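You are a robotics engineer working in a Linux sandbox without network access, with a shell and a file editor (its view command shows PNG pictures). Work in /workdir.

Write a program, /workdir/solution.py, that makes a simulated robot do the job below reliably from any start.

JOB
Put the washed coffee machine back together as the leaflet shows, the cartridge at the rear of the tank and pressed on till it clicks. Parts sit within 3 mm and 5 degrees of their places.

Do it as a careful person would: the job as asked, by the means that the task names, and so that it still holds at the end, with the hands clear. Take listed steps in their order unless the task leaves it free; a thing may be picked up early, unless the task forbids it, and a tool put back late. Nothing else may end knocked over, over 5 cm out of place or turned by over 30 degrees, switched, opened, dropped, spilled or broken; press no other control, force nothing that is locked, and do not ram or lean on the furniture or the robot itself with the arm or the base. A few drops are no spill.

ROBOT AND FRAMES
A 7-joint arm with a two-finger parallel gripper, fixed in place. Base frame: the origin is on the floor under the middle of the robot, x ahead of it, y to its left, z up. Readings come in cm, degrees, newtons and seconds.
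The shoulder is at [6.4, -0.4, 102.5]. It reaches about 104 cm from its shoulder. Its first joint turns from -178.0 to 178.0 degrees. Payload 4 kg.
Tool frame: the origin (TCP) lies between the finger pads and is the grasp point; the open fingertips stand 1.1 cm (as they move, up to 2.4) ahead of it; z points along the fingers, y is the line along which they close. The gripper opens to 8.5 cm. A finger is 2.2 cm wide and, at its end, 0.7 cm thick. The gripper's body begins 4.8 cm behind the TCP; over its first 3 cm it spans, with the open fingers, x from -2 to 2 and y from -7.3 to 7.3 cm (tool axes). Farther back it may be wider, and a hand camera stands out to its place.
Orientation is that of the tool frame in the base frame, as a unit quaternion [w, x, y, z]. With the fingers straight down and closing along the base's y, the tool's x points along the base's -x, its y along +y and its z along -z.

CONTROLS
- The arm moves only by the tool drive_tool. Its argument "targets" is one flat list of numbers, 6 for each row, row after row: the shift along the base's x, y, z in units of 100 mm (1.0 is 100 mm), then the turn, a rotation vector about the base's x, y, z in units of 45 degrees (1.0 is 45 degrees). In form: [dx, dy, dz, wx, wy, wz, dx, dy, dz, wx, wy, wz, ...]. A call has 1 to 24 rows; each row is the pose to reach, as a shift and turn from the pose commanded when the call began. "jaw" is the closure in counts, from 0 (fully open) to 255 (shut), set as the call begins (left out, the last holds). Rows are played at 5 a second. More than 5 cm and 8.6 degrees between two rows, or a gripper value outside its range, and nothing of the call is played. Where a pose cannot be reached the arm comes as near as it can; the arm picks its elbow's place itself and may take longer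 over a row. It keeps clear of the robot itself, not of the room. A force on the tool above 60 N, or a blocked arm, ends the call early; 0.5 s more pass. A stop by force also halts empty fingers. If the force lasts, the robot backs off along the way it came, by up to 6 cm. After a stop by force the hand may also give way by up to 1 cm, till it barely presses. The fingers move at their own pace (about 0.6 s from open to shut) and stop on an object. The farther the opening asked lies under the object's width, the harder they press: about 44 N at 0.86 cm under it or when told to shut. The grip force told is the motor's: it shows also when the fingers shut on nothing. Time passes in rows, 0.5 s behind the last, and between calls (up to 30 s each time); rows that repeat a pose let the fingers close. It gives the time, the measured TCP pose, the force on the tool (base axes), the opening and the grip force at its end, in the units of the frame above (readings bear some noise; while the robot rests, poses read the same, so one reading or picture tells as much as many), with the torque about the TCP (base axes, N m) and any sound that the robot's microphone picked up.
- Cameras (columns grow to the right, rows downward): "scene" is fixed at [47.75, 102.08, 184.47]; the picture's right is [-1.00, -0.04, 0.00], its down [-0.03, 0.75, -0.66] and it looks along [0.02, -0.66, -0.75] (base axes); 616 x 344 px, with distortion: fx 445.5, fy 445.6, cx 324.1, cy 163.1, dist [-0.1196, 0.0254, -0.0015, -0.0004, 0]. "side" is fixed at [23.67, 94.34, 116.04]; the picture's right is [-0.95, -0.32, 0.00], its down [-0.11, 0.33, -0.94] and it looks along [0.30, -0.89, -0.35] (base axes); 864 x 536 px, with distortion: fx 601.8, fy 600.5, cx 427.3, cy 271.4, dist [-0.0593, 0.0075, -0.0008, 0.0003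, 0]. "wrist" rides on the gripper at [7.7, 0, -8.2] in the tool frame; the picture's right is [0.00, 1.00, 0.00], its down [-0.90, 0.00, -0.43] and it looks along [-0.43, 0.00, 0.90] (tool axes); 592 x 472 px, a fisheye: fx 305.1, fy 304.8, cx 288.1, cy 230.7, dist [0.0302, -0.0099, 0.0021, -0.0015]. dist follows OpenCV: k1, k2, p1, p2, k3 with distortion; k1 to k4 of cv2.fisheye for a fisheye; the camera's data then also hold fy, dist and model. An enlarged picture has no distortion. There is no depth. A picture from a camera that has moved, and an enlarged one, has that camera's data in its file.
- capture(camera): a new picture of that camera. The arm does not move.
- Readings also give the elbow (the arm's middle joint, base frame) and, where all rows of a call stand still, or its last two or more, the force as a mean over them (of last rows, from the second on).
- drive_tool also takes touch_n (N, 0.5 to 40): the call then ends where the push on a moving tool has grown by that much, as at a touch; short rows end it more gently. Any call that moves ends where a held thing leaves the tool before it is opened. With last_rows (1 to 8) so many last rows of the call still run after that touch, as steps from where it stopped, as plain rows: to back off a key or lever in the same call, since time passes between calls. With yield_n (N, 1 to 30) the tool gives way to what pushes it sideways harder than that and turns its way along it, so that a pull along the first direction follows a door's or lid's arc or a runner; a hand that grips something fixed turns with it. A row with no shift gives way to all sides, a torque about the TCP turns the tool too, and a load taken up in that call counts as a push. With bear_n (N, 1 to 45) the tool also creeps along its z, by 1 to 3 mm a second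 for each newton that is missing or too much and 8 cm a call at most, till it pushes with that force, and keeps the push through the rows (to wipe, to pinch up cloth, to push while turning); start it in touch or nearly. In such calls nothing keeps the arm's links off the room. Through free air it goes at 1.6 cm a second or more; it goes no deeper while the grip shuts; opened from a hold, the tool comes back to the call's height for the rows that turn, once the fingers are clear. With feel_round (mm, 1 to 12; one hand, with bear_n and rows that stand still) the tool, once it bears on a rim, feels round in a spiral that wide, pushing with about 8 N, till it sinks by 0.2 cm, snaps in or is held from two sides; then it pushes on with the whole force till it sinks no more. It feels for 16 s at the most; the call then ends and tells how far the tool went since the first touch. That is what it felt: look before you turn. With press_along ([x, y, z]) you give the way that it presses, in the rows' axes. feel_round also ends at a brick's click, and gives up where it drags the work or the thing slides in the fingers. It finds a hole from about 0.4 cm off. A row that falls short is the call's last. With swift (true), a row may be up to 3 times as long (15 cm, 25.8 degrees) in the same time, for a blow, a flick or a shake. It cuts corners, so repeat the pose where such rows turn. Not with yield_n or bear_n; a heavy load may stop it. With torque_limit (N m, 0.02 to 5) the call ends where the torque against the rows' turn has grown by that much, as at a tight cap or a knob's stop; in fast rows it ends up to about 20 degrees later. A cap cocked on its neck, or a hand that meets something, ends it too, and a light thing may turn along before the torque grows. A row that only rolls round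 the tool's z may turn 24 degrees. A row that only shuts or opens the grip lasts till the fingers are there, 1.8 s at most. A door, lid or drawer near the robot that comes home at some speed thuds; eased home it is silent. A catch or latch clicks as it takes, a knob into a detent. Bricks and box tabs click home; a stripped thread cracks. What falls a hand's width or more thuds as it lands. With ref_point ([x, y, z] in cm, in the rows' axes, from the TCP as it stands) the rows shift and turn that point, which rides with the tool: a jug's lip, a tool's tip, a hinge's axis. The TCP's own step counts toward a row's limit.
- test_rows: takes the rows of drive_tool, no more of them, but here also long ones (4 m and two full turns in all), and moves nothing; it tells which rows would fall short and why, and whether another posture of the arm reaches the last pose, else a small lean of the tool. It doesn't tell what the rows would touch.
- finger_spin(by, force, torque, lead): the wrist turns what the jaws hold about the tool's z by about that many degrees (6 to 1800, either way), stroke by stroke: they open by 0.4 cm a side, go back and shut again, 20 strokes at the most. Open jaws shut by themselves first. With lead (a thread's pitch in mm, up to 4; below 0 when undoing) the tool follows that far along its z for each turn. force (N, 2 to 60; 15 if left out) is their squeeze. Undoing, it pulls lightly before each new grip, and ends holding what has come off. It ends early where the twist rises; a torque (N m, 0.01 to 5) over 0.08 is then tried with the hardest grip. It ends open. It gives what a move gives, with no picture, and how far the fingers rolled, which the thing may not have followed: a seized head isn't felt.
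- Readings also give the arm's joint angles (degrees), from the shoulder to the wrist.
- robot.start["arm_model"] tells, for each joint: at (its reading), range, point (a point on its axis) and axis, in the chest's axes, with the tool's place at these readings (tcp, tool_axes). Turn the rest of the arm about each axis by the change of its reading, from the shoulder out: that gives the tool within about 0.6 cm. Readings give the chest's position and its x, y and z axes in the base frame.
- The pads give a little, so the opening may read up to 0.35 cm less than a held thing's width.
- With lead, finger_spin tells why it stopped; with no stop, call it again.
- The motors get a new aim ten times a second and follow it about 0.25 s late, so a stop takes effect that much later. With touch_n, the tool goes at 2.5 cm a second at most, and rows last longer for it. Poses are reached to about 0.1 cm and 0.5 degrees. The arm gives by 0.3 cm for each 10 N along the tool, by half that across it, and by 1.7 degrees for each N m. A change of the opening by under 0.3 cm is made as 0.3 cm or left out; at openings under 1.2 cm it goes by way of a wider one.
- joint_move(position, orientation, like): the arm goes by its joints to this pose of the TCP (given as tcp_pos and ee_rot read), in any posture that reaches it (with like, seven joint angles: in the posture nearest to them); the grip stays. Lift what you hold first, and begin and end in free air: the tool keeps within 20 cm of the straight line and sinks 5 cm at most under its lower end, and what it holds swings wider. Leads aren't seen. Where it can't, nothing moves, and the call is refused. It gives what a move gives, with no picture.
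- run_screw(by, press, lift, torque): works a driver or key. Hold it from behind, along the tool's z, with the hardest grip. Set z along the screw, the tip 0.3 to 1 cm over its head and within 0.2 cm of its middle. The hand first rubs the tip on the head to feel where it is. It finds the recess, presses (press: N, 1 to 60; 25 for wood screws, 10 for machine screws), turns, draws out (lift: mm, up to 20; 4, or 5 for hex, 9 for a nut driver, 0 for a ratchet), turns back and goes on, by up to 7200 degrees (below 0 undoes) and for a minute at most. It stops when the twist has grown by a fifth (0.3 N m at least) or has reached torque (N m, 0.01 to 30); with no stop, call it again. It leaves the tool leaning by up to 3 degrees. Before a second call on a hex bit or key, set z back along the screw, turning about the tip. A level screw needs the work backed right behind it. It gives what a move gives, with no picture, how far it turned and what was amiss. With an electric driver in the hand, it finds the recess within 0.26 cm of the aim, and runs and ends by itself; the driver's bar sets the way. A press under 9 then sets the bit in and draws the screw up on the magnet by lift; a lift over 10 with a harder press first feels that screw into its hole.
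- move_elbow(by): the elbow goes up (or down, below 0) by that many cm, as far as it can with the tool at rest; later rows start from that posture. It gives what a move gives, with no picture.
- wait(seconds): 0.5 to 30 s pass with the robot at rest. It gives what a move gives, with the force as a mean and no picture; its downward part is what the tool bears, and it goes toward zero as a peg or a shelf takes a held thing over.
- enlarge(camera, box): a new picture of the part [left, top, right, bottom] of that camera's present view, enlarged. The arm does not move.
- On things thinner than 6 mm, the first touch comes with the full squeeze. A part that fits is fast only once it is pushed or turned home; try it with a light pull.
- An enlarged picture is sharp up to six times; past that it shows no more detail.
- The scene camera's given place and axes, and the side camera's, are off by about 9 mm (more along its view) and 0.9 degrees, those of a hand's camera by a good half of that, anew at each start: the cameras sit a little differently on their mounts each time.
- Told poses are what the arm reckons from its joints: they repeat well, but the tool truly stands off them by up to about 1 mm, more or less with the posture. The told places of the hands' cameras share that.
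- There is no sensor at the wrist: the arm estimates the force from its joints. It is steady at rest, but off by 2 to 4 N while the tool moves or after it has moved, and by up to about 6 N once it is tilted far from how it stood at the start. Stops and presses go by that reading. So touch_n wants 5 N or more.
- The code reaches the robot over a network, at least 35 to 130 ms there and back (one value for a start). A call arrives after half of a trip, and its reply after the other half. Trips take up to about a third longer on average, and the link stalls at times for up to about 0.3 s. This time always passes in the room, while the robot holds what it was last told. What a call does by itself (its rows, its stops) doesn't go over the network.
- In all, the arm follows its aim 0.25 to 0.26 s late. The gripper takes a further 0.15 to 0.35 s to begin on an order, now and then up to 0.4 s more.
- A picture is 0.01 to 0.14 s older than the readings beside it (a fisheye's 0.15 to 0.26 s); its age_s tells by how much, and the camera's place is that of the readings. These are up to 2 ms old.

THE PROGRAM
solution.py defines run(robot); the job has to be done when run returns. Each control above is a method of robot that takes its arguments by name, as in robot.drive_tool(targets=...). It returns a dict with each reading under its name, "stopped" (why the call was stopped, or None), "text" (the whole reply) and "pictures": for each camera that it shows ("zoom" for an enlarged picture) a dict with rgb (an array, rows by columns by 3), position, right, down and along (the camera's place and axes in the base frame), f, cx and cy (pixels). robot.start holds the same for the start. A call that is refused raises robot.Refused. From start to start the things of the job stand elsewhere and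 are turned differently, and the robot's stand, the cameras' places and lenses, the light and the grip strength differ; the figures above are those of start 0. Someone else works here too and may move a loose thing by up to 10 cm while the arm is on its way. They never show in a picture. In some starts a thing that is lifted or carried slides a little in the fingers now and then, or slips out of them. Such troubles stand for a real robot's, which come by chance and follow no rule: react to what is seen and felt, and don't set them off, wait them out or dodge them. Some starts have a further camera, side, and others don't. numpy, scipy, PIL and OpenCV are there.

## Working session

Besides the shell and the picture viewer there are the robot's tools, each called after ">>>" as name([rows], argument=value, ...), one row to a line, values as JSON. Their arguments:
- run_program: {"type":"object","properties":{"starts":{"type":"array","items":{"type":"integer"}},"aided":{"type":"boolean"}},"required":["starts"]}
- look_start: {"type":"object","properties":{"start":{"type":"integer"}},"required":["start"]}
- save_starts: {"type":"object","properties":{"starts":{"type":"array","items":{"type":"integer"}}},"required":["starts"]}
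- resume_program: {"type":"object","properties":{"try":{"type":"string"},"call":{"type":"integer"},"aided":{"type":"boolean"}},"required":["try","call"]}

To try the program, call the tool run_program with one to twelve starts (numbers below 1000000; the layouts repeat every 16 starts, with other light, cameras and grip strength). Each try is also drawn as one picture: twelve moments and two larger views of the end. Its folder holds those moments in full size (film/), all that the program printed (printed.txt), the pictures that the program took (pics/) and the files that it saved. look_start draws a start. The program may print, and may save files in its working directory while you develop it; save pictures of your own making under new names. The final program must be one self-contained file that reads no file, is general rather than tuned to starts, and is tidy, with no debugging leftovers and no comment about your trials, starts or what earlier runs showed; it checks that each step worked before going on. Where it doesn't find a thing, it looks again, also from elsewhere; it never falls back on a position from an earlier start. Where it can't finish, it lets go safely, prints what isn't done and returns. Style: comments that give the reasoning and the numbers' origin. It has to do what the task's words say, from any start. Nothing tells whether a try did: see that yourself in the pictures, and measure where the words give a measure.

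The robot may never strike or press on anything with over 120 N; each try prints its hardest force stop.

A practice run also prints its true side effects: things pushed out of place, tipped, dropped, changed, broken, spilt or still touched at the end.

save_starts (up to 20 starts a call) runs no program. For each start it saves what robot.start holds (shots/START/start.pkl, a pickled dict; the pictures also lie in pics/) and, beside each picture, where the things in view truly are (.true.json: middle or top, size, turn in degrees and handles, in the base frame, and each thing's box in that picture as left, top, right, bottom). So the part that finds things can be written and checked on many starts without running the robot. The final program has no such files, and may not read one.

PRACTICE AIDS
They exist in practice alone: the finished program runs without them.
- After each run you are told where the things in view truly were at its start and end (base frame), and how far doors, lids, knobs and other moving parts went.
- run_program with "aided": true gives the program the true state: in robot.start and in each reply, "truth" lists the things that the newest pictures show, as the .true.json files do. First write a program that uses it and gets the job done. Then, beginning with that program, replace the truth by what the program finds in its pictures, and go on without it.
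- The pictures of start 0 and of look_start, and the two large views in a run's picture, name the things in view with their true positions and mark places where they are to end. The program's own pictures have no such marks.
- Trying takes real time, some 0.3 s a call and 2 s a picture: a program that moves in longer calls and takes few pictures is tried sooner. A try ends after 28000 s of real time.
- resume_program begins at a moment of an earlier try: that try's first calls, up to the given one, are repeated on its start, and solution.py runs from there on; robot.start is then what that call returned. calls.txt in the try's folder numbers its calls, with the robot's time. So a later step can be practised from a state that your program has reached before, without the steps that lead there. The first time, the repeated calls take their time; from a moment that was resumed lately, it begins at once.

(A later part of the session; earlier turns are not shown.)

```bash
cd /workdir && ls && wc -l src/*.py && ls runs | tail -30
```

```text
base.py
build.py
dev
dump.py
dv
dvd
dvn
explore1.py
explore2.py
explore3.py
explore4.py
explore5.py
lg
mont.py
pics
runs
shots
solution.py
src
start0
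tmp
   240 src/a_geometry.py
   238 src/b_parts.py
   480 src/c_vision.py
   216 src/d_arm.py
   173 src/e_scene.py
   232 src/f_plan.py
   404 src/g_look.py
   389 src/h_job.py
  2372 total
017_start10
017_start11
017_start12
017_start14
017_start15
017_start5
017_start6
017_start8
021_start1000
021_start1001
021_start1002
021_start1003
021_start1004
021_start1005
021_start1006
021_start1007
021_start1008
021_start1010
021_start1011
021_start1014
022_start1016
022_start1017
022_start1018
022_start1019
022_start1020
022_start1021
022_start1024
022_start1025
022_start1026
022_start1028
```

```bash
cd /workdir && cat src/h_job.py
```

```text
from g_look import *


# ----------------------------------------------------------------------------------------
# The job.
# ----------------------------------------------------------------------------------------
# The force reading is off by up to 4 N in motion, so a touch counts from this much (N) on.
TOUCH = 7.0
# Steps of a quarter centimetre (cm a row): the arm runs on by one and a quarter after a touch, 10 N.
CREEP = 0.25
# A part waits this far (cm) over the rim of its seat while the camera lines it up.
HOVER = 1.2
# The job allows 0.3 cm and 5 degrees; this leaves room for the camera's error.
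WITHIN = (0.21, 3.7)


class Job(Lookout):
    def __init__(self, robot):
        super().__init__(robot)
        self.surveyed = self.reviewed = self.clicked = False
        # For each part in the machine that has been checked: whether it sits well.
        self.checked = {}
        # How often each part has missed its seat, and how often it has been set right there.
        self.misses, self.mends = dict.fromkeys(ORDER, 0), dict.fromkeys(ORDER, 0)

    # ------------------------------------------------------------------ seats
    def in_machine(self, name):
        return self.scene.bases.get(name) == 'machine'

    def seat(self, name):
        """Where a part is to go: its place in the machine, moved as its carrier stands off its own."""
        poses, part = self.scene.poses, PARTS[name]
        pose = poses['machine'] @ part.seat
        if not self.in_machine(part.carrier):
            return pose
        carrier = PARTS[part.carrier]
        entry = apply(part.seat, part.rim * Z)
        origin = apply(poses[part.carrier] @ inv(carrier.seat), entry) if carrier.turns else apply(
            poses[part.carrier], (0, 0, entry[2] - carrier.seat[2, 3]))
        towards = poses[part.carrier if carrier.turns else 'machine'][:3, 0]
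        if name == 'outlet arm':
            towards = apply(poses['basket lid'], 3.7 * Z) - origin
        return shift(*origin[:2], pose[2, 3]) @ turn(Z, heading(towards))

    def target(self, name):
        """Where a part is to end: if it has the room, half way from its carrier's middle to its own
        place in the machine, so that the two parts' errors don't add up."""
        return line(self.seat(name), self.scene.poses['machine'] @ PARTS[name].seat, 3)[int(PARTS[name].loose)]

    def station_pose(self, name, station):
        if station.base == 'block':
            return self.scene.poses['block'] @ inv(station.planner.block) @ station.pose
        return self.seat(name) if station.base else station.pose

    def settle(self, name, views):
        """Measures where a seated part stands, within the play that its seat leaves it."""
        part = PARTS[name]
        seat = self.scene.poses['machine'] @ self.holders[name]['machine']
        far, lean, spin = part.play
        guess = refine(views, Guess([(part.model, seat)], [far, far, 0, lean, lean, spin * bool(part.turns)], seat),
                       self.others(name), 0.3)
        moved = inv(seat) @ guess.pose
        if guess.support > SURE and np.all(np.abs(np.r_[moved[:3, 3], rotvec(moved)]) < 2 * guess.give + 0.1):
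            self.scene.poses[name] = guess.pose
            return guess.support
        return 0

    # ------------------------------------------------------------------ the part in the hand
    def refit_held(self, view):
        """Corrects how the part sits in the hand. The pads centre it between them; it can only
        slide along them and swing about the line along which they close. The camera sees a slide
        towards itself poorly, so the part is taken to have stayed unless it clearly hasn't."""
        (model, pose), pads = self.in_hand()[0], self.arm.pose @ shift(0, 0, fingertip(self.arm.opening) - 0.6)
        others = self.scene.bodies()
        best = Guess([(model, pose)], [0.03, 0.03, 0.03, 0.3, 0.5, 0.4], pads)
        fit([view], [best], others, 0.1)
        for drop, swing in itertools.product((0, 0.6), (0, -8, 8, -18, 18)):
            start = shift(0, 0, -drop) @ pads @ turn(Y, swing) @ inv(pads) @ pose
            guess = Guess([(model, start)], [0.2, 0.04, 0.2, 1, 3, 1.5], pads)
            fit([view], [guess], others, 0.35)
            if guess.support > best.support + 0.04:
                best = guess
            if best.support > 0.65:
                break
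        if best.support > 0.35:
            self.grip = inv(best.pose) @ self.arm.pose
        return best.support

    # ------------------------------------------------------------------ taking
    def grasp(self, name):
        """Shuts the fingers on a part; returns the station that it is at."""
        arm, scene, model = self.arm, self.scene, PARTS[name].model
        station, pose, tool, width, grip = Planner(arm, scene, name).next_step(self.seat(name), name not in self.untold)
        aim = inv(scene.poses[name]) @ tool
        try:
            self.travel(tool @ shift(0, 0, -station.approach), opened(width, station.gap), [name, 'machine'])
        except Trouble:
            scene.failed.append(tool)
            raise
        # It is looked at twice more on the way in, as it may be moved at any time.
        for back in (2.5, 0):
            middle = apply(scene.poses[name], model.middle)
            if self.refit(name, [self.view(middle, model.reach + 1.5)], 0.5) > 1.0:
                raise Trouble(f'the {name} has been moved')
            goal = scene.poses[name] @ aim
            beside = goal @ shift(0, 0, (inv(goal) @ arm.pose)[2, 3])
            rows = [*paced(line(arm.pose, beside, 2), 0.4), *paced(line(beside, goal @ shift(0, 0, -back), 2), 0.45)]
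            arm.play(rows + rows[-1:], touch_n=TOUCH)
            short = -(inv(goal) @ arm.pose)[2, 3] - back
            if short > 0.3:
                arm.glide(goal @ shift(0, 0, -station.approach))
                raise self.bump(tool, f'the fingers met something {short:.1f} cm short of the {name}')
        arm.open_to(max(width - 1.2, 0))
        if not -0.45 < arm.opening - width < 0.35 or arm.opening < 0.08:
            felt = arm.opening
            self.let_go(width, station)
            self.lose(name)
            scene.failed.append(tool)
            raise Trouble(f'the fingers shut to {felt:.1f} cm on the {name}, not to {width:.1f}')
        # The pads centre the part between them, but along them it stays where it was seen.
        miss = inv(goal) @ arm.pose
        self.grip, self.width = grip @ shift(miss[:3, 3] * [1, 0, 1]) @ turn(Y, rotvec(miss)[1]), arm.opening
        return station

    def take(self, name):
        arm, scene, model = self.arm, self.scene, PARTS[name].model
        if name in self.untold:
            self.tell_ends(name)
        station = self.grasp(name)
        if station.base == 'block':
            self.holders[name]['block'] = inv(scene.poses['block']) @ scene.poses[name]
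        self.held, start, perched = name, arm.pose, name in scene.perched
        scene.remove(name)
        # The heaviest part weighs a few newtons; a pull far over that means that it is caught.
        arm.glide(shift(0, 0, station.depth + HOVER) @ start, 1.0, **({'touch_n': 20} if station.base or perched else {}))
        self.feel_held()
        if arm.stopped:
            arm.glide(start, 0.5, touch_n=BUMP)
            self.lost[name] = apply(self.in_hand()[0][1], model.middle)
            self.let_go(self.width, station)
            raise self.bump(start, f'the {name} is caught')
        self.refit_held(self.view(apply(self.in_hand()[0][1], model.middle), model.reach + 1))

    def let_go(self, width, station):
        """Opens the fingers and draws them back along their length."""
        self.arm.open_to(opened(width, station.gap) + 0.1)
        self.held = None
        self.arm.glide(self.arm.pose @ shift(0, 0, -station.approach), 1.0)

    # ------------------------------------------------------------------ putting
    def put(self, name, to_seat):
        """Brings the held part to its seat, or to the next place on its way there."""
        arm, scene, width = self.arm, self.scene, self.width
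        station, pose, tool, _, _ = Planner(arm, scene, name, (self.grip, width)).next_step(self.seat(name), to_seat)
        fall = (pose - station.pose)[2, 3]
        likeness, roll = inv(station.pose) @ shift(0, 0, -fall) @ pose, inv(pose @ self.grip) @ tool

        def tool_at(height):
            return shift(0, 0, height) @ self.station_pose(name, station) @ likeness @ self.grip @ roll

        hover = station.depth + HOVER
        if station.base:
            self.holders[name][station.base] = inv(scene.poses[station.base]) @ station.pose @ likeness
        try:
            self.travel(tool_at(hover), watch=[station.base or 'machine'])
        except Trouble:
            scene.failed.append(tool)
            raise
        for _ in range(3):
            self.line_up(name, station)
            miss = inv(tool_at(hover)) @ arm.pose
            far, angle = np.linalg.norm(miss[:3, 3]), np.linalg.norm(rotvec(miss))
            if far > 2 or angle > 12:
                raise Trouble(f'the {name} is {far:.1f} cm and {angle:.0f} degrees off its line')
            arm.glide(tool_at(hover), 0.5)
            if far < 0.3 and angle < 1.5:
                break
        clicks, pressed_on = arm.clicks, name == 'cartridge' and station.base == 'machine'
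        left = self.lower(name, station, tool_at, fall)
        if left or (pressed_on and not self.press(clicks)):
            self.misses[name] += 1
            arm.glide(tool_at(hover), 1.0, touch_n=20)
            message = f'the {name} stops {left:.1f} cm short' if left else "the cartridge doesn't click"
            raise Trouble(message) if station.base else self.bump(tool, message)
        self.held, scene.poses[name] = None, self.station_pose(name, station) @ likeness
        if station.base:
            self.holders[name][station.base] = inv(scene.poses[station.base]) @ scene.poses[name]
            scene.bases[name] = station.base
        if pressed_on:
            self.straighten()
        self.let_go(width, station)
        if station.tilts:
            self.lose(name)
        elif station.base != 'machine':
            model, pose = scene.bodies([name])[0]
            self.refit(name, [self.view(apply(pose, model.middle), model.reach + 2)])

    def line_up(self, name, station):
        """Measures the part in the hand and what it is to go into, in one picture."""
        model, pose = self.in_hand()[0]
        entry = apply(self.station_pose(name, station), station.depth * Z)
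        view = self.view((entry + apply(pose, model.middle)) / 2, max(model.reach + 2, 7))
        if self.refit_held(view) < 0.35 and station.base:
            self.misses[name] += 1
            raise Trouble(f"the {name} isn't seen where it was in the hand")
        if station.base:
            self.refit(station.base, [view], 0.35)
        if station.base == 'machine':
            for guide in (PARTS[name].carrier, {'tank lid': 'pipe', 'outlet arm': 'basket lid'}.get(name)):
                if self.in_machine(guide):
                    self.settle(guide, [view])

    def sink(self, name, station, tool_at, fall, aside):
        """Lowers the part till it touches, that far aside of its line."""
        arm, seating, lead = self.arm, station.base == 'machine', np.zeros(3)
        if name == 'tank lid' and seating:
            # The pipe may lean by half a centimetre; the lid's hole fetches it and sets it upright.
            lead[:2] = (apply(self.scene.poses['pipe'], 11.7 * Z) - self.seat(name)[:3, 3])[:2]
        near = fall + min(PARTS[name].rim / 2, 0.5)
        way = [shift(aside + lead * np.clip((height - 1.0) / 0.8, 0, 1)) @ tool_at(height)
               for height in np.r_[np.arange((arm.pose - tool_at(0))[2, 3], near, -CREEP), near]]
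        if arm.play(way, touch_n=TOUCH):
            # The last millimetres go slowly, and only as far past the seat as its height may be wrong:
            # a firm push would shake the parts under this one out of place.
            end = shift(aside) @ tool_at(fall or (-0.2 if seating else -0.5))
            end = self.target(name) @ inv(self.seat(name)) @ end if seating else end
            arm.play([*line(way[-1], end, 8), end], touch_n=TOUCH)

    def lower(self, name, station, tool_at, fall):
        """Lowers the part by feel, and seeks the way in where it stops on a rim. Returns how far
        short it stays, 0 if it is home."""
        arm, seating = self.arm, station.base == 'machine'
        # Home and stuck are told apart a good half of the way up the rim; the cartridge has its last 0.8 cm pressed.
        slack = 0.3 if fall else min(0.6 * PARTS[name].rim, 0.7) if seating else 1.0
        slack += 0.8 * (name == 'cartridge' and seating)
        for attempt in range(9 if fall > 1 else 3 if station.base else 1):
            if not attempt:
                self.sink(name, station, tool_at, fall, np.zeros(3))
            elif fall > 1:
                # Feeling round would take the hand deeper than there is room, so spots on a spiral are tried.
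                aside = 0.1 * np.sqrt(attempt) * radial(137.5 * attempt)
                arm.play([shift(0, 0, 0.6) @ arm.pose, shift(aside) @ tool_at(fall + left + 0.6)])
                self.sink(name, station, tool_at, fall, aside)
            else:
                arm.bear(9, feel_round=1 + 3 * attempt)
            self.feel_held()
            left = (arm.pose - tool_at(fall))[2, 3]
            if left < slack:
                return 0
        return left

    def press(self, clicks):
        """Presses the cartridge on, step by step up to the 45 N of the hardest push fit, till it
        clicks. Half way it feels round, as it may stand on the spigot's edge."""
        arm, top = self.arm, self.arm.pose[2, 3]
        for force in (12, 17, 22, 27, 33, 39, 45):
            # Sinking by twice the spigot's height, the hand can only be sliding down the handle.
            if arm.clicks > clicks or top - arm.pose[2, 3] > 1.7:
                break
            arm.bear(force, **({'feel_round': 4} if force == 33 else {}))
        arm.bear(5)
        self.clicked = arm.clicks > clicks
        return self.clicked

    def straighten(self):
        """The cartridge rocks on its spigot and stays as it is left, so its top is moved over its foot."""
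        for _ in range(4):
            self.settle('cartridge', [self.view(apply(self.scene.poses['cartridge'], 7.5 * Z), 3.5)])
            lean = 8.7 * self.scene.poses['cartridge'][:3, 2] * [1, 1, 0]
            if np.linalg.norm(lean) < 0.15:
                break
            self.arm.glide(shift(-lean) @ self.arm.pose, 0.3, touch_n=BUMP)
            self.scene.poses['cartridge'] = self.seat('cartridge')

    # ------------------------------------------------------------------ checking
    def measure(self, name, views):
        """Fits a part in the machine both as seated and as lying anyhow; keeps the better pose.
        Returns its support and whether it is in its place."""
        part, scene = PARTS[name], self.scene
        support = self.settle(name, views)
        free = refine(views, self.guess(name), self.others(name), 0.5)
        # With more freedom a fit always does a little better, the more so the fewer edges it has.
        if free.support > max(support + 0.05 + 8 / (free.count + 10), SEEN):
            support, scene.poses[name] = free.support, free.pose
        far, angle = min((offset(part.model, scene.poses[name], self.target(name) @ likeness, part.turns)
                          for likeness in part.likenesses()), key=lambda off: off[1])
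        # The pipe and the scoop lean in their sockets, which moves their middles by 0.2 cm.
        return support, far < WITHIN[0] + 0.2 * (name in ('pipe', 'scoop')) and angle < WITHIN[1]

    def sits(self, name):
        """Whether a part sits well: by a look from where the hand is or, in doubt, from all round."""
        model, pose = self.scene.bodies([name])[0]
        support, placed_well = self.measure(name, [self.view(apply(pose, model.middle), model.reach + 2)])
        if support < GOOD or not placed_well:
            views = self.look_round(apply(pose, model.middle + model.half * Z), 26, model.reach + 4, 3)
            self.refit('machine', views)
            support, placed_well = self.measure(name, views)
        if support < SEEN:
            self.lose(name)
            raise Trouble(f'the {name} is not in its seat')
        return placed_well and (name != 'cartridge' or self.clicked)

    def review(self):
        """Looks the machine over from three sides, for parts that have come out of place."""
        views = self.look_round(apply(self.scene.poses['machine'], 13 * Z), 34, 17, 3)
        self.refit('machine', views)
        for name in filter(self.in_machine, ORDER):
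            body = self.scene.bodies([name])[0]
            # A part that is mostly covered by now can't be judged again.
            if sum(len(view.edges(body, self.others(name))['points']) for view in views) > 150:
                support, self.checked[name] = self.measure(name, views)
                if support < SEEN:
                    self.lose(name)
        self.bumped = False

    # ------------------------------------------------------------------ the steps
    def step(self):
        """Does the next thing that is to be done; tells whether there was one."""
        if not self.surveyed:
            self.survey()
            self.surveyed = True
        self.find_lost()
        self.checked = {name: well for name, well in self.checked.items() if self.in_machine(name)}
        name = next((name for name in ORDER if name not in self.checked), None)
        if self.checked and (self.bumped or not (name or self.reviewed)):
            self.review()
            self.reviewed = not name
        elif self.held:
            # After two misses the part is set down and taken again, for a grip that is known exactly.
            again = self.misses[self.held] % 3 == 2
            self.misses[self.held] += again
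            self.put(self.held, to_seat=self.held == name and not again and name not in self.untold)
        elif name is None:
            return False
        elif not self.in_machine(name):
            self.take(name)
        elif (well := self.sits(name)) or self.mends[name] >= 2:
            self.checked[name] = well
        else:
            self.mends[name] += 1
            print(f"The {name} doesn't sit well and is set right.")
            if name == 'cartridge' and self.clicked:
                station = self.grasp(name)
                self.straighten()
                self.let_go(self.width, station)
            else:
                self.take(name)
        return True

    def work(self):
        """Takes step after step. Each part is allowed eight troubles, and thirty steps in all."""
        troubles, steps = collections.Counter(), collections.Counter()
        while True:
            stage = len(self.checked)
            steps[stage] += 1
            if steps[stage] > 30 or troubles[stage] > 8:
                raise Trouble('trying again is of no use')
            try:
                if not self.step():
                    return
            except Missing:
                raise
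            except Trouble as trouble:
                print(f'Trying again: {trouble}.')
                troubles[stage] += 1

    def stand_down(self):
        """Sets down what is in the hand and lifts the hand clear."""
        arm = self.arm
        with contextlib.suppress(Trouble):
            if self.held:
                self.put(self.held, to_seat=False)
        with contextlib.suppress(Trouble):
            if self.held:
                # With no better place to be reached, it goes on whatever is under it.
                arm.glide(shift(0, 0, self.scene.height - arm.pose[2, 3]) @ arm.pose, 2 * CREEP, touch_n=TOUCH)
                arm.open_to(opened(self.width))
            arm.play(paced(arm.rise(arm.pose, 12)), touch_n=BUMP)


def run(robot):
    job = Job(robot)
    try:
        job.work()
    except Trouble as trouble:
        print(f'Stopping: {trouble}.')
        job.stand_down()
    open_steps = [name for name in ORDER if not job.checked.get(name)]
    print(f'Not done: {", ".join(open_steps)}.' if open_steps else 'The coffee machine is together again.')
```

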